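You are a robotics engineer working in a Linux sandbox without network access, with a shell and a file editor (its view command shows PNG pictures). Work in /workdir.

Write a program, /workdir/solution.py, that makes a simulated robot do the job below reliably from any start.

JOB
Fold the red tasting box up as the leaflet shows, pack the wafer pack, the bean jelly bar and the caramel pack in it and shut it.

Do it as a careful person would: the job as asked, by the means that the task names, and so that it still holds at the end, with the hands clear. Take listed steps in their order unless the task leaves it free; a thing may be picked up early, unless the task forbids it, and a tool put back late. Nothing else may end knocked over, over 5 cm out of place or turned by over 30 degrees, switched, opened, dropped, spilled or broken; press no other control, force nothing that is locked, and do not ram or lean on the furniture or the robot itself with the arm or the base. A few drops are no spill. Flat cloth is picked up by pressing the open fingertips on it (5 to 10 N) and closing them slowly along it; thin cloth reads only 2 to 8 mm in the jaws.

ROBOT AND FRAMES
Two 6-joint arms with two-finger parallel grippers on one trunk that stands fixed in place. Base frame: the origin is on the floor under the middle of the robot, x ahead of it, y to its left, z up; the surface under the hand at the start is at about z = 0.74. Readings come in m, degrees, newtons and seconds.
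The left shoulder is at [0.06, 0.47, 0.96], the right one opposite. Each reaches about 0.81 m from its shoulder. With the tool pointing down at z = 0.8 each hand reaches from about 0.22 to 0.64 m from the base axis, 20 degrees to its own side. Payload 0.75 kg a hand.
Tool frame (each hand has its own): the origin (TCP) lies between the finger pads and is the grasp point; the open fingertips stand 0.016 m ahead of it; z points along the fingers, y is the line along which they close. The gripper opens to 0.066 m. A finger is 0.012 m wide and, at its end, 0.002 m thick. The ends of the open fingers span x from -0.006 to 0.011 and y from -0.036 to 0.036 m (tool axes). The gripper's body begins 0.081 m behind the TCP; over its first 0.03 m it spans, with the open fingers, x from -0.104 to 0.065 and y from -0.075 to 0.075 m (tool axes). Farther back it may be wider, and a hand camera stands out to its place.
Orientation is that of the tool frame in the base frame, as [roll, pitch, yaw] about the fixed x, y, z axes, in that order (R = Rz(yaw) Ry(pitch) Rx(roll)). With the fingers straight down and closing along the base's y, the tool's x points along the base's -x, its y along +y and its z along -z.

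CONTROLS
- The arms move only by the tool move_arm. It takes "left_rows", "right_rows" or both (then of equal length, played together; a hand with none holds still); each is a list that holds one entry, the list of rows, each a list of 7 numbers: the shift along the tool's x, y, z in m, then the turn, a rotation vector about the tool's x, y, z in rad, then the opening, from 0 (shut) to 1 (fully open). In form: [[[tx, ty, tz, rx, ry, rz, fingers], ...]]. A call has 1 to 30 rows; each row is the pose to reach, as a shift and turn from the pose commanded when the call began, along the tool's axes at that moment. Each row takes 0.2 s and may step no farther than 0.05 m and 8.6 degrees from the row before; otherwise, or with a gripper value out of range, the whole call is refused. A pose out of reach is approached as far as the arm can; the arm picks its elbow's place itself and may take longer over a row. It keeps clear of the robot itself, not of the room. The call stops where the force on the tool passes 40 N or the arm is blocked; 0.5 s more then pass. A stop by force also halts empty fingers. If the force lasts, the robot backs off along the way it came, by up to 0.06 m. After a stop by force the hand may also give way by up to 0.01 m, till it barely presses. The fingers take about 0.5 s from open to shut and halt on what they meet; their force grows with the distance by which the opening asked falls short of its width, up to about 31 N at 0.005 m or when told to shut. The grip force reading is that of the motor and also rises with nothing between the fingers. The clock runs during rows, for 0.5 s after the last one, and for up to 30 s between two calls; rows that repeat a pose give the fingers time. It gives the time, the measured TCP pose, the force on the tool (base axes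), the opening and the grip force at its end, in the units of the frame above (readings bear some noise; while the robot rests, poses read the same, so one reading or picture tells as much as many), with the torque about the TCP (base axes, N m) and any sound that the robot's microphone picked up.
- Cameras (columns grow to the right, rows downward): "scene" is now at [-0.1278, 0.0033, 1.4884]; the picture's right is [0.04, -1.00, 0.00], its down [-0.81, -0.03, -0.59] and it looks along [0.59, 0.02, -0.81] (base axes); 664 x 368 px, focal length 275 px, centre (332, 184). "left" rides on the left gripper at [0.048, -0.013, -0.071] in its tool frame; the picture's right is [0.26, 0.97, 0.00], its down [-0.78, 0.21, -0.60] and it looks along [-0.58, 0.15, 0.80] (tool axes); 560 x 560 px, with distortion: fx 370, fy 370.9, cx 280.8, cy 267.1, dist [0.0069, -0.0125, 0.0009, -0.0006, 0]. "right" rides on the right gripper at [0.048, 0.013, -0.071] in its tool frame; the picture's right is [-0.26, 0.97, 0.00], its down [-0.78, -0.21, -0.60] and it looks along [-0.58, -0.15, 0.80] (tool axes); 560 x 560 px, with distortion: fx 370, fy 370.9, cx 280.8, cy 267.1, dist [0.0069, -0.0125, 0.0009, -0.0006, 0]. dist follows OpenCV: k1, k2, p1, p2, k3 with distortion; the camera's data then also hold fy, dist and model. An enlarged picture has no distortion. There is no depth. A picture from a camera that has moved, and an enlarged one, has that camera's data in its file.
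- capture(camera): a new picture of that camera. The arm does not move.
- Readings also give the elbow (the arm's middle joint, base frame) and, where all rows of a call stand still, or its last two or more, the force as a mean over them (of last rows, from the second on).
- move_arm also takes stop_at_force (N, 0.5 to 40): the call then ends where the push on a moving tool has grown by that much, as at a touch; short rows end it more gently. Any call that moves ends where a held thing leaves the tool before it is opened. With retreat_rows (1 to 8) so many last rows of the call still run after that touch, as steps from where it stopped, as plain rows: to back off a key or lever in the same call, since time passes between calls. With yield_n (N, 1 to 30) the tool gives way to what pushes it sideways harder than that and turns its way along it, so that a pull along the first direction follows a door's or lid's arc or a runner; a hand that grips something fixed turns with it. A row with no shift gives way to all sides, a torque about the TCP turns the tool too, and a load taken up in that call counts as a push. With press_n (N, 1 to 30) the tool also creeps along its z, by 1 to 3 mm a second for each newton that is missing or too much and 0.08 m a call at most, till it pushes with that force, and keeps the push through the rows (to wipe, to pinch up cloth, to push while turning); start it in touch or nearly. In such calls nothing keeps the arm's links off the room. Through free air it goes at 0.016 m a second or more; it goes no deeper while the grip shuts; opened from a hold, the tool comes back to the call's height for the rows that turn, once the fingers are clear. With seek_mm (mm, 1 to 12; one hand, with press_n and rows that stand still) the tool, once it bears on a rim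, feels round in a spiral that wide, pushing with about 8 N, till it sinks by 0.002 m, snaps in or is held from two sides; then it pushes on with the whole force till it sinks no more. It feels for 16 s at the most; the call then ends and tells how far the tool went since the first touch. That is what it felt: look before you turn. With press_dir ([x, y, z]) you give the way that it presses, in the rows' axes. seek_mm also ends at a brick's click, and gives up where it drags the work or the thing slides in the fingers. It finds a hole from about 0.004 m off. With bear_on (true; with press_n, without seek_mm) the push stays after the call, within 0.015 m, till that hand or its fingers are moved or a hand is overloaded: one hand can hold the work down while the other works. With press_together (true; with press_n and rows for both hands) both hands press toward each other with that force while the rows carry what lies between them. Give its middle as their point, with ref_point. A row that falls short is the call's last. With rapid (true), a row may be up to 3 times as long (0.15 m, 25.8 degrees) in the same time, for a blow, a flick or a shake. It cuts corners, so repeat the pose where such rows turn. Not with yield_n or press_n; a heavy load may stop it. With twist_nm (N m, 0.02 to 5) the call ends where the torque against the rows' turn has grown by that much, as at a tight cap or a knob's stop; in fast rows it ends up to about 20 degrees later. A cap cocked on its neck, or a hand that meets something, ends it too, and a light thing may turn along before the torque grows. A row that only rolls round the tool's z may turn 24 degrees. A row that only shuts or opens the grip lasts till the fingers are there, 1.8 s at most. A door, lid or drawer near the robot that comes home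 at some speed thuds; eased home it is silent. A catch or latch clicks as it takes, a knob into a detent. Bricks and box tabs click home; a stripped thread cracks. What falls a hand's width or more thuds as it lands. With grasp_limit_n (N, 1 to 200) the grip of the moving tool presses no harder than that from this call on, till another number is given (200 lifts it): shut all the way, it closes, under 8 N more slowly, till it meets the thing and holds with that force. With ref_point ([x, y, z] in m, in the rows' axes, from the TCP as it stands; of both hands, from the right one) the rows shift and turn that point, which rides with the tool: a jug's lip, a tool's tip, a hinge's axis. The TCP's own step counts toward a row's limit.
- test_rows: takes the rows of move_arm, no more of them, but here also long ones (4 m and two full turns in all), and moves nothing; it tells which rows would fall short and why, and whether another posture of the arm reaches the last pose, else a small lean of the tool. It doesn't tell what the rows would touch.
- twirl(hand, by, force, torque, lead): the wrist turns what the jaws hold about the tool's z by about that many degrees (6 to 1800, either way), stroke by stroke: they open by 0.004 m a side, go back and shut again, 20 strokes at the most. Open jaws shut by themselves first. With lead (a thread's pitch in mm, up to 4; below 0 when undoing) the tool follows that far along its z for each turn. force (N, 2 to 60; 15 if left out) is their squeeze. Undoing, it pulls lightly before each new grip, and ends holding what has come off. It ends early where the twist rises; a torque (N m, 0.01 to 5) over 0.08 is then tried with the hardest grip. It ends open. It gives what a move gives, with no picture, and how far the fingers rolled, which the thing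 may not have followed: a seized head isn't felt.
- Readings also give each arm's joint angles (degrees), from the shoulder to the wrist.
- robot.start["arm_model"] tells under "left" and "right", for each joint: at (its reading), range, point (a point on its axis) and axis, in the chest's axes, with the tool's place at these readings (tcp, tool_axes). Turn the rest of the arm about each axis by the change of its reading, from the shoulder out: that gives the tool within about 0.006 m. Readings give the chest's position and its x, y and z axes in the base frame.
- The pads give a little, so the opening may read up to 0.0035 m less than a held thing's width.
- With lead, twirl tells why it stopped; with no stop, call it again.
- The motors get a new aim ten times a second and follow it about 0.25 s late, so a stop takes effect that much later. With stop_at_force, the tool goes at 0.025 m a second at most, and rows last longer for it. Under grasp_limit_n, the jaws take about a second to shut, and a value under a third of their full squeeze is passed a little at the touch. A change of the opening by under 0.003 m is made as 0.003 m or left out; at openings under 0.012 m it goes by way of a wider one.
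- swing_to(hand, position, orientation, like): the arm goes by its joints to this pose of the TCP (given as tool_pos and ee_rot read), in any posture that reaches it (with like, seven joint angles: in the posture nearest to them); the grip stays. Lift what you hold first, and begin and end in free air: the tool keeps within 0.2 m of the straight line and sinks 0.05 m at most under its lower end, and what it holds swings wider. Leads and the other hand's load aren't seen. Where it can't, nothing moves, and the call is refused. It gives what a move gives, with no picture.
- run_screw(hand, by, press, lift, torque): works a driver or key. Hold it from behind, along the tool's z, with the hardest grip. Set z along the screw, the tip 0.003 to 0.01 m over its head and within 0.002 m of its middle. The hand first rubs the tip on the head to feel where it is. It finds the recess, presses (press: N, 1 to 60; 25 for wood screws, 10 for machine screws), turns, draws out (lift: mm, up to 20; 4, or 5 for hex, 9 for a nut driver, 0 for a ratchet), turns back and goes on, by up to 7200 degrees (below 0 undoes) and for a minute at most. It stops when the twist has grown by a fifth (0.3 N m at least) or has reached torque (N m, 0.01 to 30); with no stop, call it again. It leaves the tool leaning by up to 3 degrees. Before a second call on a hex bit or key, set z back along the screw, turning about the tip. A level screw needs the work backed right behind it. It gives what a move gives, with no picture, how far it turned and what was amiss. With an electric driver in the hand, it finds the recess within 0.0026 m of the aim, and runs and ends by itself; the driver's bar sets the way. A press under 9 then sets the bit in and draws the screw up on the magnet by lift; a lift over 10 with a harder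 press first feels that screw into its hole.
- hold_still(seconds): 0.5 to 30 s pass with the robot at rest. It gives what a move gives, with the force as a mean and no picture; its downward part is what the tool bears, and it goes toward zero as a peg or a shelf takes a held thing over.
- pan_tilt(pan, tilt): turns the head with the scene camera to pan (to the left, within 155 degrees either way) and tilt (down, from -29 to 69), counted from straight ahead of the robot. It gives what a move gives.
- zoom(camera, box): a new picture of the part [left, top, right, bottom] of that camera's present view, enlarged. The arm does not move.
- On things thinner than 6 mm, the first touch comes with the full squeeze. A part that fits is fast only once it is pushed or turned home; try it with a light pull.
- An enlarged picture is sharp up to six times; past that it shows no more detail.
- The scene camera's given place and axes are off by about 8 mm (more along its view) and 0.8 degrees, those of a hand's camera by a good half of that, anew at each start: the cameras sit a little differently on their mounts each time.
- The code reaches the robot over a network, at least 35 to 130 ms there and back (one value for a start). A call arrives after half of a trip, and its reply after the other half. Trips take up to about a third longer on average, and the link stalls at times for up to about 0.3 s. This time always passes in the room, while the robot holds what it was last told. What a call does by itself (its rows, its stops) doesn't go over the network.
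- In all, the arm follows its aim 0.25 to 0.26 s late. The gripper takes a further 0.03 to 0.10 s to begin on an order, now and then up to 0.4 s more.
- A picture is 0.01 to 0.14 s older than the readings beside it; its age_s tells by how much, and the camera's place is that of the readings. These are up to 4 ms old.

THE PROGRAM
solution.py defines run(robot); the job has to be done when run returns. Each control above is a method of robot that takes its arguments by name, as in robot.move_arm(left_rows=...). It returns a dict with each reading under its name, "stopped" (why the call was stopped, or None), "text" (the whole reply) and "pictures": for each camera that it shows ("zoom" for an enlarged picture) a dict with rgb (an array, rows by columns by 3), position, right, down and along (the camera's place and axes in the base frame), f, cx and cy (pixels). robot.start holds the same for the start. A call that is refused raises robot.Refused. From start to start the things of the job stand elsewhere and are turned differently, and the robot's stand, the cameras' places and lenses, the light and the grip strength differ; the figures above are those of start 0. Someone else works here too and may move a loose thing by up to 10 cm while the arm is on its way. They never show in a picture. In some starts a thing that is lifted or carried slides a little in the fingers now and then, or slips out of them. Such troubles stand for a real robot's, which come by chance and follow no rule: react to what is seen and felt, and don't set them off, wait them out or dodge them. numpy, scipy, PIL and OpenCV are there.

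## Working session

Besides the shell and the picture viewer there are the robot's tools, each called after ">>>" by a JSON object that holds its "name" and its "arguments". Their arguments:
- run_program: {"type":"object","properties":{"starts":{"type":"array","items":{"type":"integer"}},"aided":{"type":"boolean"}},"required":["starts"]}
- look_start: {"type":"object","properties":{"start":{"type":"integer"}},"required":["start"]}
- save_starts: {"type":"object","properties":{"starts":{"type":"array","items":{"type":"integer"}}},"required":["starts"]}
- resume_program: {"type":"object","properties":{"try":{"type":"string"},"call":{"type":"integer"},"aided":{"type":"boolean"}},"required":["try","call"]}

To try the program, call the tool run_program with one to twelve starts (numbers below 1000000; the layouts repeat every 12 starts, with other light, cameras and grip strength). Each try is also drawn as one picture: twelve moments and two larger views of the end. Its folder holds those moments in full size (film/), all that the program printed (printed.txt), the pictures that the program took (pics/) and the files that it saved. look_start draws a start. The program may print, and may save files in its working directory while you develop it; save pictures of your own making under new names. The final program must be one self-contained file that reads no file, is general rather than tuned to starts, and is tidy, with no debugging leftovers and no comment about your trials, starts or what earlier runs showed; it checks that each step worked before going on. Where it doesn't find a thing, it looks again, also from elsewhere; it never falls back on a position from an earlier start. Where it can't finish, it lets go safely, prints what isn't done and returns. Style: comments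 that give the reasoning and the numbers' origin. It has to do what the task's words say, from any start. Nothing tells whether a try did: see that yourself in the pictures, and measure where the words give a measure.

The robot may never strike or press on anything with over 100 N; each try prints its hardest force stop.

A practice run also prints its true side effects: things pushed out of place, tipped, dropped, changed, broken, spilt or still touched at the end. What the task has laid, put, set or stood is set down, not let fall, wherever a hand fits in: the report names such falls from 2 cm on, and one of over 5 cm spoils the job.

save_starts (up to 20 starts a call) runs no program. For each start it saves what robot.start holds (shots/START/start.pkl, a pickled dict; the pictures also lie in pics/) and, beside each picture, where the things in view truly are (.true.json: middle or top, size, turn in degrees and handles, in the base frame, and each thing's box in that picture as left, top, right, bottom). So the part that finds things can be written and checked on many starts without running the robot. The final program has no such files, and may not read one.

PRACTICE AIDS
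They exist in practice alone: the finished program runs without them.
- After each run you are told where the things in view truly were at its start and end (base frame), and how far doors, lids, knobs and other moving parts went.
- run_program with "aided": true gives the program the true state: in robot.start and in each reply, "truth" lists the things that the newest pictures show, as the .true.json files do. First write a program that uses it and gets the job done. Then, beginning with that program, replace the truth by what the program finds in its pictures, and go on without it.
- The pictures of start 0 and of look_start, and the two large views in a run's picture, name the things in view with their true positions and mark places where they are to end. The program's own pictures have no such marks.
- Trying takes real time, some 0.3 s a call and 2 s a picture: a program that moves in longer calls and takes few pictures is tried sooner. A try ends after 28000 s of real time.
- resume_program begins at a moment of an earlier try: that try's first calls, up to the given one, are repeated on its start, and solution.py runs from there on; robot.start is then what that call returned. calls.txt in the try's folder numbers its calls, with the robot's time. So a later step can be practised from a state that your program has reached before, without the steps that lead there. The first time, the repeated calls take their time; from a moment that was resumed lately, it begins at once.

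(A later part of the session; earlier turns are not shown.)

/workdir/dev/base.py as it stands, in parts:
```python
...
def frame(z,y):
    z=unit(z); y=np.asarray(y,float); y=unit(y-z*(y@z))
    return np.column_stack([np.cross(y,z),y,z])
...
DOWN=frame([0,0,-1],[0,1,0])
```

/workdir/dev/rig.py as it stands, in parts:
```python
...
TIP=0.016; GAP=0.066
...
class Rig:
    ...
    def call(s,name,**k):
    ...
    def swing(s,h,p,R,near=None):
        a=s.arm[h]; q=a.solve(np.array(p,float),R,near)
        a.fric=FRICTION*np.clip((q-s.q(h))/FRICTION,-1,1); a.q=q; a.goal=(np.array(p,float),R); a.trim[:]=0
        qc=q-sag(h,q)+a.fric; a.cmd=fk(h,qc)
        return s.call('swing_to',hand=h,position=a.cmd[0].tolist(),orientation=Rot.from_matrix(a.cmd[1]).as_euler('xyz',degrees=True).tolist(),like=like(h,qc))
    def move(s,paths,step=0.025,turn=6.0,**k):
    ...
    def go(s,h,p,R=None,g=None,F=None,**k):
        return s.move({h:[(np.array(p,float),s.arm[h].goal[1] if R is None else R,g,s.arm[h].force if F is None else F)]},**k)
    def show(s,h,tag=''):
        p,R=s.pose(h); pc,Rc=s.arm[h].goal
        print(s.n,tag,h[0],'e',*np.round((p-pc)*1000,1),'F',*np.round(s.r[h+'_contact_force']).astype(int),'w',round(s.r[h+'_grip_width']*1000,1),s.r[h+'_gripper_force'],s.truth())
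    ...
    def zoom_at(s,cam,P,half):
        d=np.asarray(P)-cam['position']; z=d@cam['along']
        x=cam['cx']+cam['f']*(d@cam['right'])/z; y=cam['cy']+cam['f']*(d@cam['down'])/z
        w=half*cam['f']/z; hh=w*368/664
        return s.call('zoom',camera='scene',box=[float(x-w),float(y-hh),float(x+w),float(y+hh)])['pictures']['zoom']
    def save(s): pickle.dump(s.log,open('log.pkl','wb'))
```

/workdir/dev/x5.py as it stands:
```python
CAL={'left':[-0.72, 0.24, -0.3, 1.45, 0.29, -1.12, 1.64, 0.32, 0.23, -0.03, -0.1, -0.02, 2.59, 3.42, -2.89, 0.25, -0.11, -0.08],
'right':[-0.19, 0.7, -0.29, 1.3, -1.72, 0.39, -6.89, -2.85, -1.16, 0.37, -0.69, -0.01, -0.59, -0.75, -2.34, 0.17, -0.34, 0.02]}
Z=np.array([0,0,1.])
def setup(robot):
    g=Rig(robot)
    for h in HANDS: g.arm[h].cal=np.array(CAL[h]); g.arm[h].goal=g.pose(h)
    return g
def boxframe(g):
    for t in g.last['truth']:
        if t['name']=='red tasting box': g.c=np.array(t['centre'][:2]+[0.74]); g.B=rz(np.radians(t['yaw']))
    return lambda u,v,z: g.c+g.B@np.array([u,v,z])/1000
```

>>> {"name": "run_program", "arguments": {"starts": [5], "aided": true}}

```text
start 5: the program ran to its end; ended at 29 s after 27 calls; force stops 0; side effects: none; picture: runs/010_start5/film.png
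truly, at the start (base frame, m): red tasting box middle [0.399, 0.015, 0.741], turned -6.0 degrees; wafer pack middle [0.604, -0.246, 0.75], turned 32.0 degrees; red tasting box inside top [0.399, 0.017, 0.743], turned -6.0 degrees; bean jelly bar middle [0.367, -0.227, 0.75], turned -24.0 degrees; caramel pack middle [0.348, 0.454, 0.749], turned -6.0 degrees; red tasting box inner wall middle [0.383, -0.146, 0.741], turned to 0.0 degrees (shut 90.0, open 0.0); red tasting box wall top middle [0.385, -0.118, 0.741], turned to -0.0 degrees (shut 90.0, open 0.0); red tasting box front wall middle [0.388, -0.091, 0.741], turned to -0.0 degrees (shut 90.0, open 0.0); red tasting box left front ear middle [0.273, -0.08, 0.741], turned to -0.0 degrees (shut 90.0, open 0.0); red tasting box right front ear middle [0.504, -0.104, 0.741], turned to -0.0 degrees (shut 90.0, open 0.0); red tasting box left back ear middle [0.295, 0.132, 0.741], turned to 0.0 degrees (shut 90.0, open 0.0); red tasting box back wall middle [0.41, 0.121, 0.741], turned to -0.0 degrees (shut 90.0, open 0.0); red tasting box left lid wing middle [0.316, 0.235, 0.741], turned to 0.0 degrees (shut 90.0, open 0.0); red tasting box lid middle [0.421, 0.221, 0.741], turned to 0.0 degrees (shut 90.0, open 0.0); red tasting box left side middle [0.284, 0.027, 0.741], turned to 0.0 degrees (shut 90.0, open 0.0); red tasting box right side middle [0.515, 0.003, 0.741], turned to 0.0 degrees (shut 90.0, open 0.0)
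truly, at the end (base frame, m): red tasting box middle [0.401, 0.029, 0.742], turned -6.0 degrees; wafer pack middle [0.604, -0.246, 0.75], turned 32.0 degrees; red tasting box inside top [0.401, 0.031, 0.743], turned -6.0 degrees; bean jelly bar middle [0.367, -0.227, 0.75], turned -24.0 degrees; caramel pack middle [0.348, 0.454, 0.749], turned -6.0 degrees; red tasting box lid flap middle [0.431, 0.331, 0.742], turned to 0.2 degrees (shut 90.0, open 0.0); red tasting box lid middle [0.422, 0.235, 0.741], turned to 0.1 degrees (shut 90.0, open 0.0); red tasting box left lid wing middle [0.317, 0.249, 0.742], turned to 0.2 degrees (shut 90.0, open 0.0); red tasting box right lid wing middle [0.527, 0.228, 0.742], turned to 0.2 degrees (shut 90.0, open 0.0); red tasting box back wall middle [0.412, 0.135, 0.742], turned to -0.2 degrees (shut 90.0, open 0.0); red tasting box left back ear middle [0.296, 0.146, 0.742], turned to -0.0 degrees (shut 90.0, open 0.0); red tasting box right back ear middle [0.527, 0.122, 0.742], turned to 0.1 degrees (shut 90.0, open 0.0); short divider middle [0.343, -0.47, 0.762], turned -90.0 degrees; short divider middle [0.307, -0.47, 0.762], turned -90.0 degrees; short divider middle [0.379, -0.47, 0.762], turned -90.0 degrees; short divider stand middle [0.343, -0.47, 0.748], turned -90.0 degrees
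truly, parts that move: red tasting box inner wall turns from 90 (shut) to 0 (open) degrees: 0 at the start, 0 to 0 on the way, 0 at the end; red tasting box wall top turns from 90 (shut) to 0 (open) degrees: -0 at the start, -0 to -0 on the way, -0 at the end; red tasting box front wall turns from 90 (shut) to 0 (open) degrees: -0 at the start, -0 to -0 on the way, -0 at the end; red tasting box left front ear turns from 90 (shut) to 0 (open) degrees: -0 at the start, -0 to -0 on the way, -0 at the end; red tasting box right front ear turns from 90 (shut) to 0 (open) degrees: -0 at the start, -0 to -0 on the way, -0 at the end; red tasting box left back ear turns from 90 (shut) to 0 (open) degrees: 0 at the start, 0 to 0 on the way, -0 at the end; red tasting box back wall turns from 90 (shut) to 0 (open) degrees: -0 at the start, -0.2 to -0 on the way, -0.2 at the end; red tasting box left lid wing turns from 90 (shut) to 0 (open) degrees: 0 at the start, 0 to 0.2 on the way, 0.2 at the end
5 down l e -0.7 -0.4 -0.0 F 0 -2 19 w 61.9 0.3 B399,15,1,-6,t0
6 shut l e -0.9 0.1 0.2 F -6 3 19 w 54.5 12.7 B399,16,1,-6,t0
7 0 l e -0.6 0.3 -0.1 F -7 4 19 w 54.6 7.3 B399,16,1,-6,t0 lid flap=3
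8 4 l e -0.8 0.3 0.2 F -6 4 19 w 54.5 5.9 B399,16,1,-6,t0 lid flap=8
9 8 l e -0.8 0.2 -0.2 F -7 5 19 w 54.1 5.7 B399,16,1,-6,t0 lid flap=12
11 12 l e -1.6 -5.7 -1.5 F -4 2 13 w 38.0 0.1 B400,17,1,-6,t0
12 15 l e -1.7 -3.3 -2.2 F -4 2 14 w 19.6 0.1 B400,20,0,-6,t0
14 18 l e -1.6 0.0 -2.8 F -7 6 19 w 0.0 3.9 B400,25,1,-6,t0
15 up l e -0.6 0.2 -0.1 F 8 -4 -4 w 65.6 0.1 B401,24,1,-6,t0
17 down l e -1.7 -0.2 0.1 F 1 -3 26 w 62.5 0.1 B401,24,1,-6,t0
18 shut l e -1.5 0.3 0.1 F -6 1 24 w 55.1 9.3 B401,25,1,-6,t0
19 0 l e -1.4 0.2 0.1 F -7 4 25 w 55.0 9.0 B401,25,1,-6,t0 lid flap=3
20 4 l e -1.4 0.4 -0.1 F -9 6 25 w 54.8 8.7 B401,25,1,-6,t0 lid flap=8
21 8 l e -1.5 0.3 -0.4 F -8 7 24 w 54.5 7.3 B401,25,1,-6,t0 lid flap=12
23 12 l e -2.7 -7.3 -2.0 F -5 2 21 w 36.9 0.1 B401,25,1,-6,t0
24 15 l e -3.0 -8.7 -2.6 F -4 2 21 w 16.1 0.0 B401,25,1,-6,t0
26 18 l e -2.2 -3.4 -2.2 F -5 6 22 w 0.0 5.5 B401,29,1,-6,t0
27 up l e -0.3 0.0 -0.7 F 8 -5 -5 w 65.9 0.0 B401,29,1,-6,t0
```

```bash
cd /workdir
cat > dev/e5.py <<'EOF'
def run(robot):
    g=setup(robot); cam=robot.start['pictures']['scene']; W=boxframe(g); U,V=g.B[:,0],g.B[:,1]
    g.swing('right',[0.33,-0.4,1.0],DOWN)
    h='left'; R=frame(-Z,V)
    g.swing(h,W(0,220,80),R); g.zoom_at(cam,g.c,0.31)
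    for sq,press,d,top,turn in ((7,16,14,22,8.2),(7,16,14,36,20),):
        W=boxframe(g); n=g.B[:,1]
        def P(phi,w,dz=0):
            a=np.radians(phi); y=n*np.cos(a)+Z*np.sin(a); z=n*np.sin(a)-Z*np.cos(a)
            return W(0,283.6-d,3+dz)+y*w/2000-TIP*z,frame(z,y)
        g.go(h,*P(-2.5,62,15),62/66)
        g.move({h:[(*P(-2.5,62),None,[0,0,0]),(*P(-2.5,62),None,-Z*press/2),(*P(-2.5,62),None,-Z*press)]},step=0.005); g.show(h,'down')
        g.move({h:[(*P(-2.5,55),0)]*3},grasp_limit_n=sq); g.show(h,'shut')
        phi=top; w=53
        g.go(h,*P(phi,w),turn=turn,rapid=True); g.show(h,f'{phi}')
        g.move({h:[(*P(phi,w),0)]}); g.show(h,'hold'); g.call('capture',camera=h)
        g.move({h:[(*P(phi,w),1)]*2}); g.show(h,'open')
        g.move({h:[(*P(phi,w,0),None,[0,0,0]),(*P(phi,w,50),None),(*P(0,w,50),1)]}); g.show(h,'up')
    g.save()
EOF
./mk x5.py e5.py
```

```text
(no output)
```

>>> {"name": "run_program", "arguments": {"starts": [5], "aided": true}}

```text
start 5: the program ran to its end; ended at 26 s after 19 calls; force stops 1, the hardest at 40 N; side effects: none; picture: runs/011_start5/film.png
truly, at the start (base frame, m): red tasting box middle [0.399, 0.015, 0.741], turned -6.0 degrees; wafer pack middle [0.604, -0.246, 0.75], turned 32.0 degrees; red tasting box inside top [0.399, 0.017, 0.743], turned -6.0 degrees; bean jelly bar middle [0.367, -0.227, 0.75], turned -24.0 degrees; caramel pack middle [0.348, 0.454, 0.749], turned -6.0 degrees; red tasting box inner wall middle [0.383, -0.146, 0.741], turned to 0.0 degrees (shut 90.0, open 0.0); red tasting box wall top middle [0.385, -0.118, 0.741], turned to -0.0 degrees (shut 90.0, open 0.0); red tasting box front wall middle [0.388, -0.091, 0.741], turned to -0.0 degrees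 (shut 90.0, open 0.0); red tasting box left front ear middle [0.273, -0.08, 0.741], turned to -0.0 degrees (shut 90.0, open 0.0); red tasting box right front ear middle [0.504, -0.104, 0.741], turned to -0.0 degrees (shut 90.0, open 0.0); red tasting box left back ear middle [0.295, 0.132, 0.741], turned to 0.0 degrees (shut 90.0, open 0.0); red tasting box back wall middle [0.41, 0.121, 0.741], turned to -0.0 degrees (shut 90.0, open 0.0); red tasting box left lid wing middle [0.316, 0.235, 0.741], turned to 0.0 degrees (shut 90.0, open 0.0); red tasting box lid middle [0.421, 0.221, 0.741], turned to 0.0 degrees (shut 90.0, open 0.0); red tasting box left side middle [0.284, 0.027, 0.741], turned to 0.0 degrees (shut 90.0, open 0.0); red tasting box right side middle [0.515, 0.003, 0.741], turned to 0.0 degrees (shut 90.0, open 0.0)
truly, at the end (base frame, m): red tasting box middle [0.408, -0.002, 0.742], turned -5.0 degrees; wafer pack middle [0.604, -0.246, 0.75], turned 32.0 degrees; red tasting box inside top [0.408, 0.0, 0.743], turned -5.0 degrees; bean jelly bar middle [0.367, -0.227, 0.75], turned -24.0 degrees; caramel pack middle [0.348, 0.454, 0.749], turned -6.0 degrees; red tasting box lid flap middle [0.436, 0.301, 0.742], turned to 1.1 degrees (shut 90.0, open 0.0); red tasting box lid middle [0.427, 0.204, 0.741], turned to 0.2 degrees (shut 90.0, open 0.0); red tasting box right lid wing middle [0.533, 0.198, 0.742], turned to 0.5 degrees (shut 90.0, open 0.0); red tasting box left lid wing middle [0.322, 0.217, 0.742], turned to 0.8 degrees (shut 90.0, open 0.0); red tasting box back wall middle [0.418, 0.104, 0.742], turned to -0.2 degrees (shut 90.0, open 0.0); red tasting box right back ear middle [0.533, 0.093, 0.742], turned to 0.2 degrees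 (shut 90.0, open 0.0); red tasting box left back ear middle [0.303, 0.114, 0.742], turned to 0.2 degrees (shut 90.0, open 0.0); short divider middle [0.343, -0.47, 0.762], turned -90.0 degrees; short divider middle [0.307, -0.47, 0.762], turned -90.0 degrees; short divider middle [0.379, -0.47, 0.762], turned -90.0 degrees; short divider stand middle [0.343, -0.47, 0.748], turned -90.0 degrees
truly, parts that move: red tasting box inner wall turns from 90 (shut) to 0 (open) degrees: 0 at the start, 0 to 0 on the way, 0 at the end; red tasting box wall top turns from 90 (shut) to 0 (open) degrees: -0 at the start, -0 to -0 on the way, -0 at the end; red tasting box front wall turns from 90 (shut) to 0 (open) degrees: -0 at the start, -0 to -0 on the way, -0 at the end; red tasting box left front ear turns from 90 (shut) to 0 (open) degrees: -0 at the start, -0 to -0 on the way, -0 at the end; red tasting box right front ear turns from 90 (shut) to 0 (open) degrees: -0 at the start, -0 to -0 on the way, -0 at the end; red tasting box left back ear turns from 90 (shut) to 0 (open) degrees: 0 at the start, 0 to 0.2 on the way, 0.2 at the end; red tasting box back wall turns from 90 (shut) to 0 (open) degrees: -0 at the start, -0.3 to -0 on the way, -0.2 at the end; red tasting box left lid wing turns from 90 (shut) to 0 (open) degrees: 0 at the start, 0 to 0.8 on the way, 0.8 at the end
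5 down l e -0.4 -0.5 -0.1 F 3 -3 20 w 62.1 0.8 B399,15,1,-6,t0
6 shut l e -0.4 -0.5 -0.0 F -8 3 21 w 54.8 7.1 B399,15,1,-6,t0
7 22 l e -1.8 -7.1 -3.3 F -2 0 15 w 33.4 0.1 B399,16,1,-6,t0
8 hold l e -3.5 -12.0 -6.9 F 2 -2 9 w 12.0 0.1 B399,21,0,-6,t0
10 open l e 2.1 -3.7 2.0 F -2 4 13 w 64.7 0.2 B404,6,1,-6,t0
11 up l e -0.4 0.1 0.3 F 8 -5 -5 w 66.0 0.0 B404,6,1,-6,t0
13 down l e 1.1 -0.7 0.2 F 3 -3 18 w 63.0 0.0 B404,6,1,-6,t0
14 shut l e 1.1 0.3 0.0 F -5 2 18 w 55.4 5.8 B404,8,1,-5,t0
15 36 l e -0.9 -8.2 -7.2 F 1 2 15 w 25.4 0.1 B404,9,1,-5,t0
16 hold l e -4.0 -11.1 -12.1 F 4 -2 9 w 5.0 0.1 B403,13,1,-5,t0
STOPPED 18 stopped in row 1 (left hand): the force on the tool passed its limit at 40 N (the readings are from after the stop); the commanded pose is now the measured one
18 open l e 0.0 0.0 0.0 F 0 1 0 w 60.6 0.0 B408,-2,1,-5,t0
19 up l e 3.7 -2.2 7.4 F 9 -4 -4 w 65.6 0.0 B408,-2,1,-5,t0
```

```bash
cd /workdir; cat > dev/x0.py <<'EOF'
CAL={'left':[-1.13, 1.28, -0.85, 4.39, 0.23, -5.0, -2.81, -3.98, 1.93, 0.09, -0.47, -0.03, 3.64, 1.73, -0.57, 0.15, -0.3, -0.14],
'right':[-0.48, -0.23, 0.14, 2.46, 2.01, 0.07, 9.21, -4.98, 0.58, 0.3, -0.1, -0.01, 5.87, 4.01, -3.9, -0.17, -0.11, -0.04]}
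EOF
tail -n +3 dev/x5.py >> dev/x0.py
cat > dev/e5.py <<'EOF'
def run(robot):
    g=setup(robot); cam=robot.start['pictures']['scene']; W=boxframe(g); U,V=g.B[:,0],g.B[:,1]
    g.swing('right',[0.33,-0.4,1.0],DOWN)
    h='left'
    g.swing(h,W(0,220,80),DOWN); g.zoom_at(cam,g.c,0.31)
    for c,nn,L,sq,press,d,top,turn in (((0,283.6),(0,1),40.4,7,18,14,30,8.2),((-87.1,230),(-1,0),41,14,22,14,25,6),((87.1,235),(1,0),41,7,18,14,30,2),):
        W=boxframe(g); n=g.B@[*nn,0]
        def P(phi,w,dz=0):
            a=np.radians(phi); y=n*np.cos(a)+Z*np.sin(a); z=n*np.sin(a)-Z*np.cos(a)
            return W(*c,3+dz)-n*d/1000+y*w/2000-TIP*z,frame(z,y if nn[0]<=0 else -y)
        g.go(h,*P(-2.5,62,30),62/66)
        g.move({h:[(*P(-2.5,62),None,[0,0,0]),(*P(-2.5,62),None,-Z*press/2),(*P(-2.5,62),None,-Z*press)]},step=0.008); g.show(h,'down')
        g.move({h:[(*P(-2.5,55),0)]*3},grasp_limit_n=sq); g.show(h,'shut'); t=g.r['t']
        phi=top; w=g.r[h+'_grip_width']*1000
        g.go(h,*P(phi,w),turn=turn); g.show(h,f'{phi} dt {g.r["t"]-t:.1f}')
        g.move({h:[(*P(phi,w),1,[0,0,0])]*2}); g.show(h,'open')
        g.move({h:[(*P(phi,w,50),None),(*P(0,w,50),1)]}); g.show(h,'up')
    g.save()
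EOF
./mk x0.py e5.py
```

```text
(no output)
```

>>> {"name": "run_program", "arguments": {"starts": [0], "aided": true}}

```text
start 0: the program ran to its end; ended at 38 s after 21 calls; force stops 0; side effects: none; picture: runs/012_start0/film.png
truly, at the start (base frame, m): red tasting box middle [0.473, -0.003, 0.741], turned 2.0 degrees; wafer pack middle [0.492, -0.274, 0.75], turned -8.0 degrees; red tasting box inside top [0.473, -0.001, 0.743], turned 2.0 degrees; bean jelly bar middle [0.348, -0.263, 0.75], turned 17.0 degrees; caramel pack middle [0.549, 0.433, 0.749], turned -29.0 degrees; red tasting box left lid wing middle [0.36, 0.204, 0.741], turned to 0.0 degrees (shut 90.0, open 0.0); red tasting box left back ear middle [0.353, 0.099, 0.741], turned to 0.0 degrees (shut 90.0, open 0.0); red tasting box lid middle [0.466, 0.204, 0.741], turned to 0.0 degrees (shut 90.0, open 0.0); red tasting box back wall middle [0.469, 0.103, 0.741], turned to -0.0 degrees (shut 90.0, open 0.0); red tasting box lid flap middle [0.463, 0.3, 0.741], turned to 0.0 degrees (shut 90.0, open 0.0); red tasting box left side middle [0.356, -0.007, 0.741], turned to 0.0 degrees (shut 90.0, open 0.0); red tasting box right lid wing middle [0.572, 0.21, 0.741], turned to 0.0 degrees (shut 90.0, open 0.0); red tasting box right back ear middle [0.585, 0.106, 0.741], turned to 0.0 degrees (shut 90.0, open 0.0); red tasting box left front ear middle [0.36, -0.114, 0.741], turned to -0.0 degrees (shut 90.0, open 0.0); red tasting box right side middle [0.589, 0.0, 0.741], turned to 0.0 degrees (shut 90.0, open 0.0); red tasting box inner wall middle [0.478, -0.165, 0.741], turned to 0.0 degrees (shut 90.0, open 0.0)
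truly, at the end (base frame, m): red tasting box middle [0.479, -0.012, 0.742], turned 1.0 degrees; wafer pack middle [0.492, -0.274, 0.75], turned -8.0 degrees; red tasting box inside top [0.479, -0.011, 0.743], turned 1.0 degrees; bean jelly bar middle [0.348, -0.263, 0.75], turned 17.0 degrees; caramel pack middle [0.549, 0.433, 0.749], turned -29.0 degrees; red tasting box right lid wing middle [0.582, 0.2, 0.742], turned to 0.2 degrees (shut 90.0, open 0.0); red tasting box lid middle [0.476, 0.195, 0.741], turned to 0.1 degrees (shut 90.0, open 0.0); red tasting box right back ear middle [0.594, 0.095, 0.742], turned to 0.2 degrees (shut 90.0, open 0.0); red tasting box lid flap middle [0.474, 0.291, 0.742], turned to 0.7 degrees (shut 90.0, open 0.0); red tasting box back wall middle [0.478, 0.094, 0.742], turned to -0.1 degrees (shut 90.0, open 0.0); tasting box leaflet middle [0.77, 0.176, 0.873], turned -93.0 degrees; red tasting box left lid wing middle [0.37, 0.196, 0.745], turned to 10.8 degrees (shut 90.0, open 0.0); red tasting box right side middle [0.596, -0.01, 0.742], turned to 0.1 degrees (shut 90.0, open 0.0); short divider middle [0.343, -0.47, 0.762], turned -90.0 degrees; short divider middle [0.307, -0.47, 0.762], turned -90.0 degrees; short divider middle [0.379, -0.47, 0.762], turned -90.0 degrees
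truly, parts that move: red tasting box left lid wing turns from 90 (shut) to 0 (open) degrees: 0 at the start, 0 to 32.5 on the way, 10.8 at the end; red tasting box left back ear turns from 90 (shut) to 0 (open) degrees: 0 at the start, 0 to 0 on the way, -0 at the end; red tasting box lid turns from 90 (shut) to 0 (open) degrees: 0 at the start, 0 to 0.2 on the way, 0.1 at the end; red tasting box back wall turns from 90 (shut) to 0 (open) degrees: -0 at the start, -0.2 to -0 on the way, -0.1 at the end; red tasting box lid flap turns from 90 (shut) to 0 (open) degrees: 0 at the start, 0 to 0.7 on the way, 0.7 at the end; red tasting box left side turns from 90 (shut) to 0 (open) degrees: 0 at the start, 0 to 0.2 on the way, 0.2 at the end; red tasting box right lid wing turns from 90 (shut) to 0 (open) degrees: 0 at the start, 0 to 0.9 on the way, 0.2 at the end; red tasting box right back ear turns from 90 (shut) to 0 (open) degrees: 0 at the start, 0 to 0.2 on the way, 0.2 at the end
5 down l e -1.5 0.2 -1.0 F 3 -3 20 w 63.4 0.9 B473,-3,1,2,t0
6 shut l e -1.5 -0.2 -0.7 F -5 2 20 w 55.0 7.9 B473,-3,1,2,t0
7 30 dt 1.9 l e -2.7 -9.6 -7.8 F 0 -2 13 w 27.1 0.0 B472,-1,0,2,t0
8 open l e 2.7 -0.3 4.2 F 2 -2 -3 w 66.0 0.0 B477,-9,1,2,t0
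9 up l e 0.1 0.8 -0.1 F 11 -5 -5 w 66.0 0.0 B477,-9,1,2,t0
11 down l e -1.6 3.0 -0.6 F 1 0 24 w 63.1 0.5 B477,-9,1,2,t0
12 shut l e -1.1 3.1 -0.5 F -5 3 22 w 51.5 11.4 B476,-9,1,2,t0
13 25 dt 2.1 l e 0.5 2.3 -1.6 F -17 6 30 w 49.1 13.2 B473,-11,1,0,t0 N lid wing=32
14 open l e 0.9 -1.7 4.5 F -4 2 -2 w 66.0 0.1 B480,-13,1,0,t0 N lid wing=11
15 up l e 0.3 0.8 0.1 F 8 -6 -4 w 66.0 0.1 B480,-13,1,0,t0 N lid wing=11
17 down l e -2.1 0.2 -1.6 F -5 0 21 w 62.7 0.1 B480,-13,1,0,t0 N lid wing=11
18 shut l e -2.3 -0.0 -1.3 F 13 -7 12 w 54.8 7.3 B480,-13,1,0,t0 N lid wing=11
19 30 dt 4.2 l e -15.1 2.2 -11.2 F -1 0 9 w 11.2 0.1 B484,-11,1,0,t0 N lid wing=11
20 open l e 1.6 1.6 5.3 F -3 2 0 w 65.8 0.0 B479,-12,1,1,t0 N lid wing=11
21 up l e -0.5 0.3 1.6 F -16 6 2 w 65.8 0.0 B479,-12,1,1,t0 N lid wing=11
```

```bash
cd /workdir; ls; ls dev runs; cat mk; wc -l dev/*.py
```

```text
__pycache__
cal1.py
cal2.pkl
cal2.py
cal3.py
cal4.py
dev
dump.py
dv.py
geo.py
lag.py
lag2.py
lag3.py
mk
mont.py
pics
rect.npy
rect.py
runs
shots
solution.py
start0
top.py
dev:
base.py
e1.py
e2.py
e3.py
e4.py
e5.py
kin.py
model.py
motion.py
rig.py
x0.py
x5.py

runs:
002_start0
003_start0
004_start0
004_start11
004_start5
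005_start5
006_start5
007_start5
008_start5
009_start5
010_start5
011_start5
012_start0
#!/bin/bash
cd /workdir/dev; cat base.py kin.py model.py rig.py "$@" > ../solution.py; python3 -m py_compile ../solution.py
   13 dev/base.py
   27 dev/e1.py
   23 dev/e2.py
   31 dev/e3.py
   19 dev/e4.py
   18 dev/e5.py
   32 dev/kin.py
   46 dev/model.py
   64 dev/motion.py
   93 dev/rig.py
   11 dev/x0.py
   11 dev/x5.py
  388 total
```

```bash
cd /workdir; cat dev/base.py dev/kin.py dev/model.py dev/rig.py dev/x5.py dev/e5.py
```

```text
import numpy as np, json, pickle
import cv2
from scipy.spatial.transform import Rotation as Rot
np.set_printoptions(precision=4, suppress=True, linewidth=200)
HANDS=('left','right')
def unit(v):
    v=np.asarray(v,float); return v/np.linalg.norm(v)
def frame(z,y):
    z=unit(z); y=np.asarray(y,float); y=unit(y-z*(y@z))
    return np.column_stack([np.cross(y,z),y,z])
def rotv(v): return cv2.Rodrigues(np.asarray(v,float))[0]
def logr(R): return Rot.from_matrix(R).as_rotvec()
DOWN=frame([0,0,-1],[0,1,0])
# ---- arm kinematics (canonical joints: left arm's 1st, 4th, 6th negated) ----
SH={'left':np.array([0.06,0.47,0.96]),'right':np.array([0.06,-0.47,0.96])}
SIGN={'left':np.array([-1,1,1,-1,1,-1.]),'right':np.ones(6)}
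QLO=np.radians([-175,-104,2,-175,-105,-175]); QHI=np.radians([175,70,178,175,126,175])
L_UP,OFF_UP,L_FORE,L_TOOL=0.30594,np.radians(11.31),0.300,0.1997
R_TOOL=np.array([[0,0,1.],[0,1,0],[-1,0,0]])
def rx(a): c,s=np.cos(a),np.sin(a); return np.array([[1,0,0],[0,c,-s],[0,s,c]])
def ry(a): c,s=np.cos(a),np.sin(a); return np.array([[c,0,s],[0,1,0],[-s,0,c]])
def rz(a): c,s=np.cos(a),np.sin(a); return np.array([[c,-s,0],[s,c,0],[0,0,1]])
def chain(h,q):
    A=rz(q[0]); el=SH[h]+A@ry(q[1]+OFF_UP)@np.array([0,0,L_UP])
    B=A@ry(q[1]+q[2]-np.pi/2); wr=el+L_FORE*B[:,0]
    C=B@rx(q[3]); D=C@ry(q[4]); E=D@rx(q[5])
    return wr+L_TOOL*E[:,0],E@R_TOOL,np.array([SH[h],SH[h],el,wr,wr,wr]),np.array([[0,0,1.],A[:,1],A[:,1],B[:,0],C[:,1],D[:,0]])
def fk(h,q): return chain(h,q)[:2]
def ik(h,p,R,near=None):
    w=p-L_TOOL*R[:,2]-SH[h]; q1=np.arctan2(w[1],w[0]); r=np.hypot(w[0],w[1]); d=np.linalg.norm(w)
    c=(L_UP**2+d*d-L_FORE**2)/(2*L_UP*d)
    if abs(c)>1: return None
    up=np.arctan2(r,w[2])-np.arccos(c)
    pitch=np.arctan2(L_UP*np.cos(up)-w[2],r-L_UP*np.sin(up))
    q2=up-OFF_UP; q3=pitch-q2+np.pi/2
    M=(rz(q1)@ry(pitch)).T@R@R_TOOL.T
    q5=np.arccos(np.clip(M[0,0],-1,1)); q4=np.arctan2(M[1,0],-M[2,0]); q6=np.arctan2(M[0,1],M[0,2])
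    q=np.array([q1,q2,q3,q4,q5,q6])
    if near is not None:
        alt=np.array([q1,q2,q3,q4-np.pi*np.sign(q4),-q5,q6-np.pi*np.sign(q6)])
        if np.abs(alt-near).sum()<np.abs(q-near).sum(): q=alt
    return q
def joints(r,h):
    return np.radians(np.delete(np.array(r[h+'_joint angles'],float),2))*SIGN[h]
def like(h,q): return [float(x) for x in np.insert(np.degrees(q*SIGN[h]),2,0)]
# ---- box model (mm in the flat blank's frame) ----
T2=0.0015
def _mirror(half): return half+[(-u,v) for u,v in half[::-1]]
def _flip(poly): return [(-u,v) for u,v in poly[::-1]]
_SIDE=[(91.5,-78.2),(140.8,-78.2),(140.8,78.2),(91.5,78.2)]
_BEAR=[(95,78.2),(138.8,78.2),(138.8,113.3),(129,133.3),(95,133.3)]
_FEAR=[(95,-78.2),(95,-137.8),(129,-137.8),(138.8,-118.5),(138.8,-78.2)]
_WING=[(87.1,136.7),(94.6,138),(103.5,143.3),(111.6,152.7),(120.5,166.7),(128,181),(128,260.3),(87.1,276.3)]
# name: parent, hinge point, hinge axis, outline (counter-clockwise from above)
PANELS={
 'floor':(None,None,None,_mirror([(91.5,-81.5),(91.5,81.5)])),
 'far':('floor',(91.5,0),(0,-1,0),_SIDE),
 'near':('floor',(-91.5,0),(0,1,0),_flip(_SIDE)),
 'far_b':('far',(0,78.2),(1,0,0),_BEAR),
 'near_b':('near',(0,78.2),(1,0,0),_flip(_BEAR)),
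 'far_f':('far',(0,-78.2),(-1,0,0),_FEAR),
 'near_f':('near',(0,-78.2),(-1,0,0),_flip(_FEAR)),
 'front':('floor',(0,-81.5),(-1,0,0),_mirror([(93,-130.6),(93,-81.5)])),
 'rim':('front',(0,-130.6),(-1,0,0),_mirror([(89.3,-137.5),(89.3,-130.6)])),
 'inner':('rim',(0,-137.5),(-1,0,0),_mirror([(32.5,-183.8),(34.5,-186.6),(66.5,-186.6),(68.5,-183.8),(86.5,-183.8),(89,-137.5)])),
 'back':('floor',(0,81.5),(1,0,0),_mirror([(92,81.5),(92,130.6)])),
 'lid':('back',(0,130.6),(1,0,0),_mirror([(87.4,130.6),(87.4,283.6)])),
 'far_w':('lid',(87.1,0),(0,-1,0),_WING),
 'near_w':('lid',(-87.1,0),(0,1,0),_flip(_WING)),
 'flap':('lid',(0,283.6),(1,0,0),_mirror([(82.3,283.6),(70.6,324)])),
}
HINGES=[n for n in PANELS if n!='floor']
def panel_frames(R0,p0,ang):
    out={'floor':(R0,p0)}
    for n in HINGES:
        par,pt,ax,_=PANELS[n]; R,p=out[par]
        H=rotv(np.array(ax,float)*np.radians(ang.get(n,0.0))); c=np.array([pt[0],pt[1],0])/1000
        out[n]=(R@H,p+R@(c-H@c))
    return out
class Cam:
    def __init__(s,pic):
        s.p=np.array(pic['position'],float); M=np.array([pic['right'],pic['down'],pic['along']],float).T
        u,_,vt=np.linalg.svd(M); s.R=u@vt
        s.fx=pic['f']; s.fy=pic.get('fy',pic['f']); s.cx=pic['cx']; s.cy=pic['cy']; s.dist=pic.get('dist'); s.rgb=pic.get('rgb')
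    def project(s,P,R=None,p=None):
        Q=(np.asarray(P)-(s.p if p is None else p))@(s.R if R is None else R)
        z=np.maximum(Q[...,2],1e-3); x=Q[...,0]/z; y=Q[...,1]/z
        if s.dist is not None:
            k1,k2,p1,p2,k3=s.dist; r2=np.minimum(x*x+y*y,2.0); k=1+r2*(k1+r2*(k2+r2*k3))
            x,y=x*k+2*p1*x*y+p2*(r2+2*x*x),y*k+p1*(r2+2*y*y)+2*p2*x*y
        return np.stack([s.cx+s.fx*x-0.5,s.cy+s.fy*y-0.5],-1)
FRICTION=np.radians([0.2,0.68,0.44,0.12,0.12,0.18])
STIFF=np.array([60,265,227,15,37,10.])
TIP=0.016; GAP=0.066
def sag(h,q):
    p,R,pts,ax=chain(h,q); G=np.array([0,0,-1.]); hand=0.55*R[:,2]-0.12*R[:,0]
    out=np.zeros(6)
    out[1]=2.55*ax[1]@np.cross(pts[3]-pts[1],G)+0.15*ax[1]@np.cross(hand,G)
    out[2]=1.5*ax[2]@np.cross(pts[3]-pts[2],G)+0.15*ax[2]@np.cross(hand,G)
    out[3]=1.1*ax[3]@np.cross(hand,G); out[4]=0.9*ax[4]@np.cross(hand,G); out[5]=0.1*ax[5]@np.cross(R[:,0],G)
    return np.radians(out)
class Arm:
    def __init__(s,h):
        s.h=h; s.cal=np.zeros(18); s.grip=1.0; s.fric=np.zeros(6); s.trim=np.zeros(6); s.force=np.zeros(3); s.push=np.zeros(6)
    def true(s,q,cal=None):
        c=s.cal if cal is None else cal
        p,R=fk(s.h,q+np.radians(c[:6])); B=rotv(np.radians(c[9:12]))
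        return SH[s.h]+B@(p-SH[s.h])+c[6:9]/1000,B@R
    def solve(s,p,R,near):
        B=rotv(np.radians(s.cal[9:12])); dq=np.radians(s.cal[:6])
        q=ik(s.h,SH[s.h]+B.T@(p-s.cal[6:9]/1000-SH[s.h]),B.T@R,None if near is None else near+dq)
        if q is None or np.any(q-dq<QLO) or np.any(q-dq>QHI): raise ValueError(f'{s.h} cannot reach {p} {None if q is None else np.degrees(q)}')
        return q-dq
class Rig:
    def __init__(s,robot):
        s.robot=robot; s.r=robot.start; s.arm={h:Arm(h) for h in HANDS}; s.n=0; s.log=[]; s.last=robot.start
        for h,a in s.arm.items():
            a.q=s.q(h); a.cmd=s.read(h); a.goal=a.true(a.q)
    def call(s,name,**k):
        r=getattr(s.robot,name)(**k); s.n+=1
        if 'left_tool_pos' in r: s.r=r
        if r.get('stopped'): print('STOPPED',s.n,r['stopped'])
        for kk in r:
            if 'sound' in kk or 'hear' in kk or 'reach' in kk: print('NOTE',s.n,kk,r[kk])
        s.log.append((s.n,name,{h:(a.cmd,a.q.copy()) for h,a in s.arm.items()},{a:b for a,b in r.items() if a!='pictures'}))
        s.last=r
        return r
    def read(s,h):
        return np.array(s.r[h+'_tool_pos']),Rot.from_euler('xyz',s.r[h+'_ee_rot'],degrees=True).as_matrix()
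    def q(s,h): return joints(s.r,h)
    def pose(s,h):
        q=s.q(h); p,R=s.arm[h].true(q)
        return p+s.read(h)[0]-fk(h,q)[0],R
    def swing(s,h,p,R,near=None):
        a=s.arm[h]; q=a.solve(np.array(p,float),R,near)
        a.fric=FRICTION*np.clip((q-s.q(h))/FRICTION,-1,1); a.q=q; a.goal=(np.array(p,float),R); a.trim[:]=0
        qc=q-sag(h,q)+a.fric; a.cmd=fk(h,qc)
        return s.call('swing_to',hand=h,position=a.cmd[0].tolist(),orientation=Rot.from_matrix(a.cmd[1]).as_euler('xyz',degrees=True).tolist(),like=like(h,qc))
    def move(s,paths,step=0.025,turn=6.0,**k):
        hs=list(paths); seq={h:[] for h in hs}
        for i in range(len(paths[hs[0]])):
            n=1
            for h in hs:
                p,R,g=paths[h][i][:3]; a=s.arm[h]
                n=max(n,int(np.ceil(np.linalg.norm(p-a.goal[0])/step-1e-6)),int(np.ceil(np.degrees(np.linalg.norm(logr(a.goal[1].T@R)))/turn-1e-6)))
            for h in hs:
                a=s.arm[h]; p,R,g=paths[h][i][:3]; F0=a.force; F=np.array(paths[h][i][3],float) if len(paths[h][i])>3 else F0; p0,R0=a.goal; g0=a.grip; w=logr(R0.T@R)
                if g is None: g=g0
                for j in range(1,n+1):
                    q=a.solve(p0+(p-p0)*j/n,R0@rotv(w*j/n),a.q)
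                    a.fric=np.clip(a.fric+4*(q-a.q),-FRICTION,FRICTION); a.q=q
                    pp,RR,pts,ax=chain(h,q); push=np.cross(ax,pp+TIP*RR[:,2]-pts)@(F0+(F-F0)*j/n)/STIFF
                    a.fric=np.clip(a.fric+2*(push-a.push),-FRICTION,FRICTION); a.push=push
                    seq[h].append((*fk(h,q-sag(h,q)+a.fric+a.trim+push),g0+(g-g0)*j/n))
                a.goal=(np.array(p,float),R); a.grip=g; a.force=F
        for i in range(0,len(seq[hs[0]]),30):
            rows={}
            for h in hs:
                p0,R0=s.arm[h].cmd; part=seq[h][i:i+30]
                rows[h+'_rows']=[[[*map(float,R0.T@(p-p0)),*map(float,logr(R0.T@R)),float(np.clip(g,0,1))] for p,R,g in part]]
                s.arm[h].cmd=part[-1][:2]
            r=s.call('move_arm',**rows,**k)
            if r['stopped']:
                for h in hs:
                    a=s.arm[h]; a.cmd=s.read(h); a.q=s.q(h); a.goal=s.pose(h); a.force=np.zeros(3); a.push=np.zeros(6); a.fric=np.zeros(6)
                break
        return r
    def go(s,h,p,R=None,g=None,F=None,**k):
        return s.move({h:[(np.array(p,float),s.arm[h].goal[1] if R is None else R,g,s.arm[h].force if F is None else F)]},**k)
    def show(s,h,tag=''):
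        p,R=s.pose(h); pc,Rc=s.arm[h].goal
        print(s.n,tag,h[0],'e',*np.round((p-pc)*1000,1),'F',*np.round(s.r[h+'_contact_force']).astype(int),'w',round(s.r[h+'_grip_width']*1000,1),s.r[h+'_gripper_force'],s.truth())
    def truth(s):
        out=''
        for t in s.last.get('truth',[]):
            if t['name']=='red tasting box': out=f"B{t['centre'][0]*1000:.0f},{t['centre'][1]*1000:.0f},{t['centre'][2]*1000-741:.0f},{t['yaw']:.0f},t{t['tilt']}"+out
            if 'now' in t and abs(t['now'])>1.5: out+=f" {t['name'][16:].replace('left','N').replace('right','F')}={t['now']:.0f}"
        return out
    def zoom_at(s,cam,P,half):
        d=np.asarray(P)-cam['position']; z=d@cam['along']
        x=cam['cx']+cam['f']*(d@cam['right'])/z; y=cam['cy']+cam['f']*(d@cam['down'])/z
        w=half*cam['f']/z; hh=w*368/664
        return s.call('zoom',camera='scene',box=[float(x-w),float(y-hh),float(x+w),float(y+hh)])['pictures']['zoom']
    def save(s): pickle.dump(s.log,open('log.pkl','wb'))
CAL={'left':[-0.72, 0.24, -0.3, 1.45, 0.29, -1.12, 1.64, 0.32, 0.23, -0.03, -0.1, -0.02, 2.59, 3.42, -2.89, 0.25, -0.11, -0.08],
'right':[-0.19, 0.7, -0.29, 1.3, -1.72, 0.39, -6.89, -2.85, -1.16, 0.37, -0.69, -0.01, -0.59, -0.75, -2.34, 0.17, -0.34, 0.02]}
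Z=np.array([0,0,1.])
def setup(robot):
    g=Rig(robot)
    for h in HANDS: g.arm[h].cal=np.array(CAL[h]); g.arm[h].goal=g.pose(h)
    return g
def boxframe(g):
    for t in g.last['truth']:
        if t['name']=='red tasting box': g.c=np.array(t['centre'][:2]+[0.74]); g.B=rz(np.radians(t['yaw']))
    return lambda u,v,z: g.c+g.B@np.array([u,v,z])/1000
def run(robot):
    g=setup(robot); cam=robot.start['pictures']['scene']; W=boxframe(g); U,V=g.B[:,0],g.B[:,1]
    g.swing('right',[0.33,-0.4,1.0],DOWN)
    h='left'
    g.swing(h,W(0,220,80),DOWN); g.zoom_at(cam,g.c,0.31)
    for c,nn,L,sq,press,d,top,turn in (((0,283.6),(0,1),40.4,7,18,14,30,8.2),((-87.1,230),(-1,0),41,14,22,14,25,6),((87.1,235),(1,0),41,7,18,14,30,2),):
        W=boxframe(g); n=g.B@[*nn,0]
        def P(phi,w,dz=0):
            a=np.radians(phi); y=n*np.cos(a)+Z*np.sin(a); z=n*np.sin(a)-Z*np.cos(a)
            return W(*c,3+dz)-n*d/1000+y*w/2000-TIP*z,frame(z,y if nn[0]<=0 else -y)
        g.go(h,*P(-2.5,62,30),62/66)
        g.move({h:[(*P(-2.5,62),None,[0,0,0]),(*P(-2.5,62),None,-Z*press/2),(*P(-2.5,62),None,-Z*press)]},step=0.008); g.show(h,'down')
        g.move({h:[(*P(-2.5,55),0)]*3},grasp_limit_n=sq); g.show(h,'shut'); t=g.r['t']
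        phi=top; w=g.r[h+'_grip_width']*1000
        g.go(h,*P(phi,w),turn=turn); g.show(h,f'{phi} dt {g.r["t"]-t:.1f}')
        g.move({h:[(*P(phi,w),1,[0,0,0])]*2}); g.show(h,'open')
        g.move({h:[(*P(phi,w,50),None),(*P(0,w,50),1)]}); g.show(h,'up')
    g.save()
```

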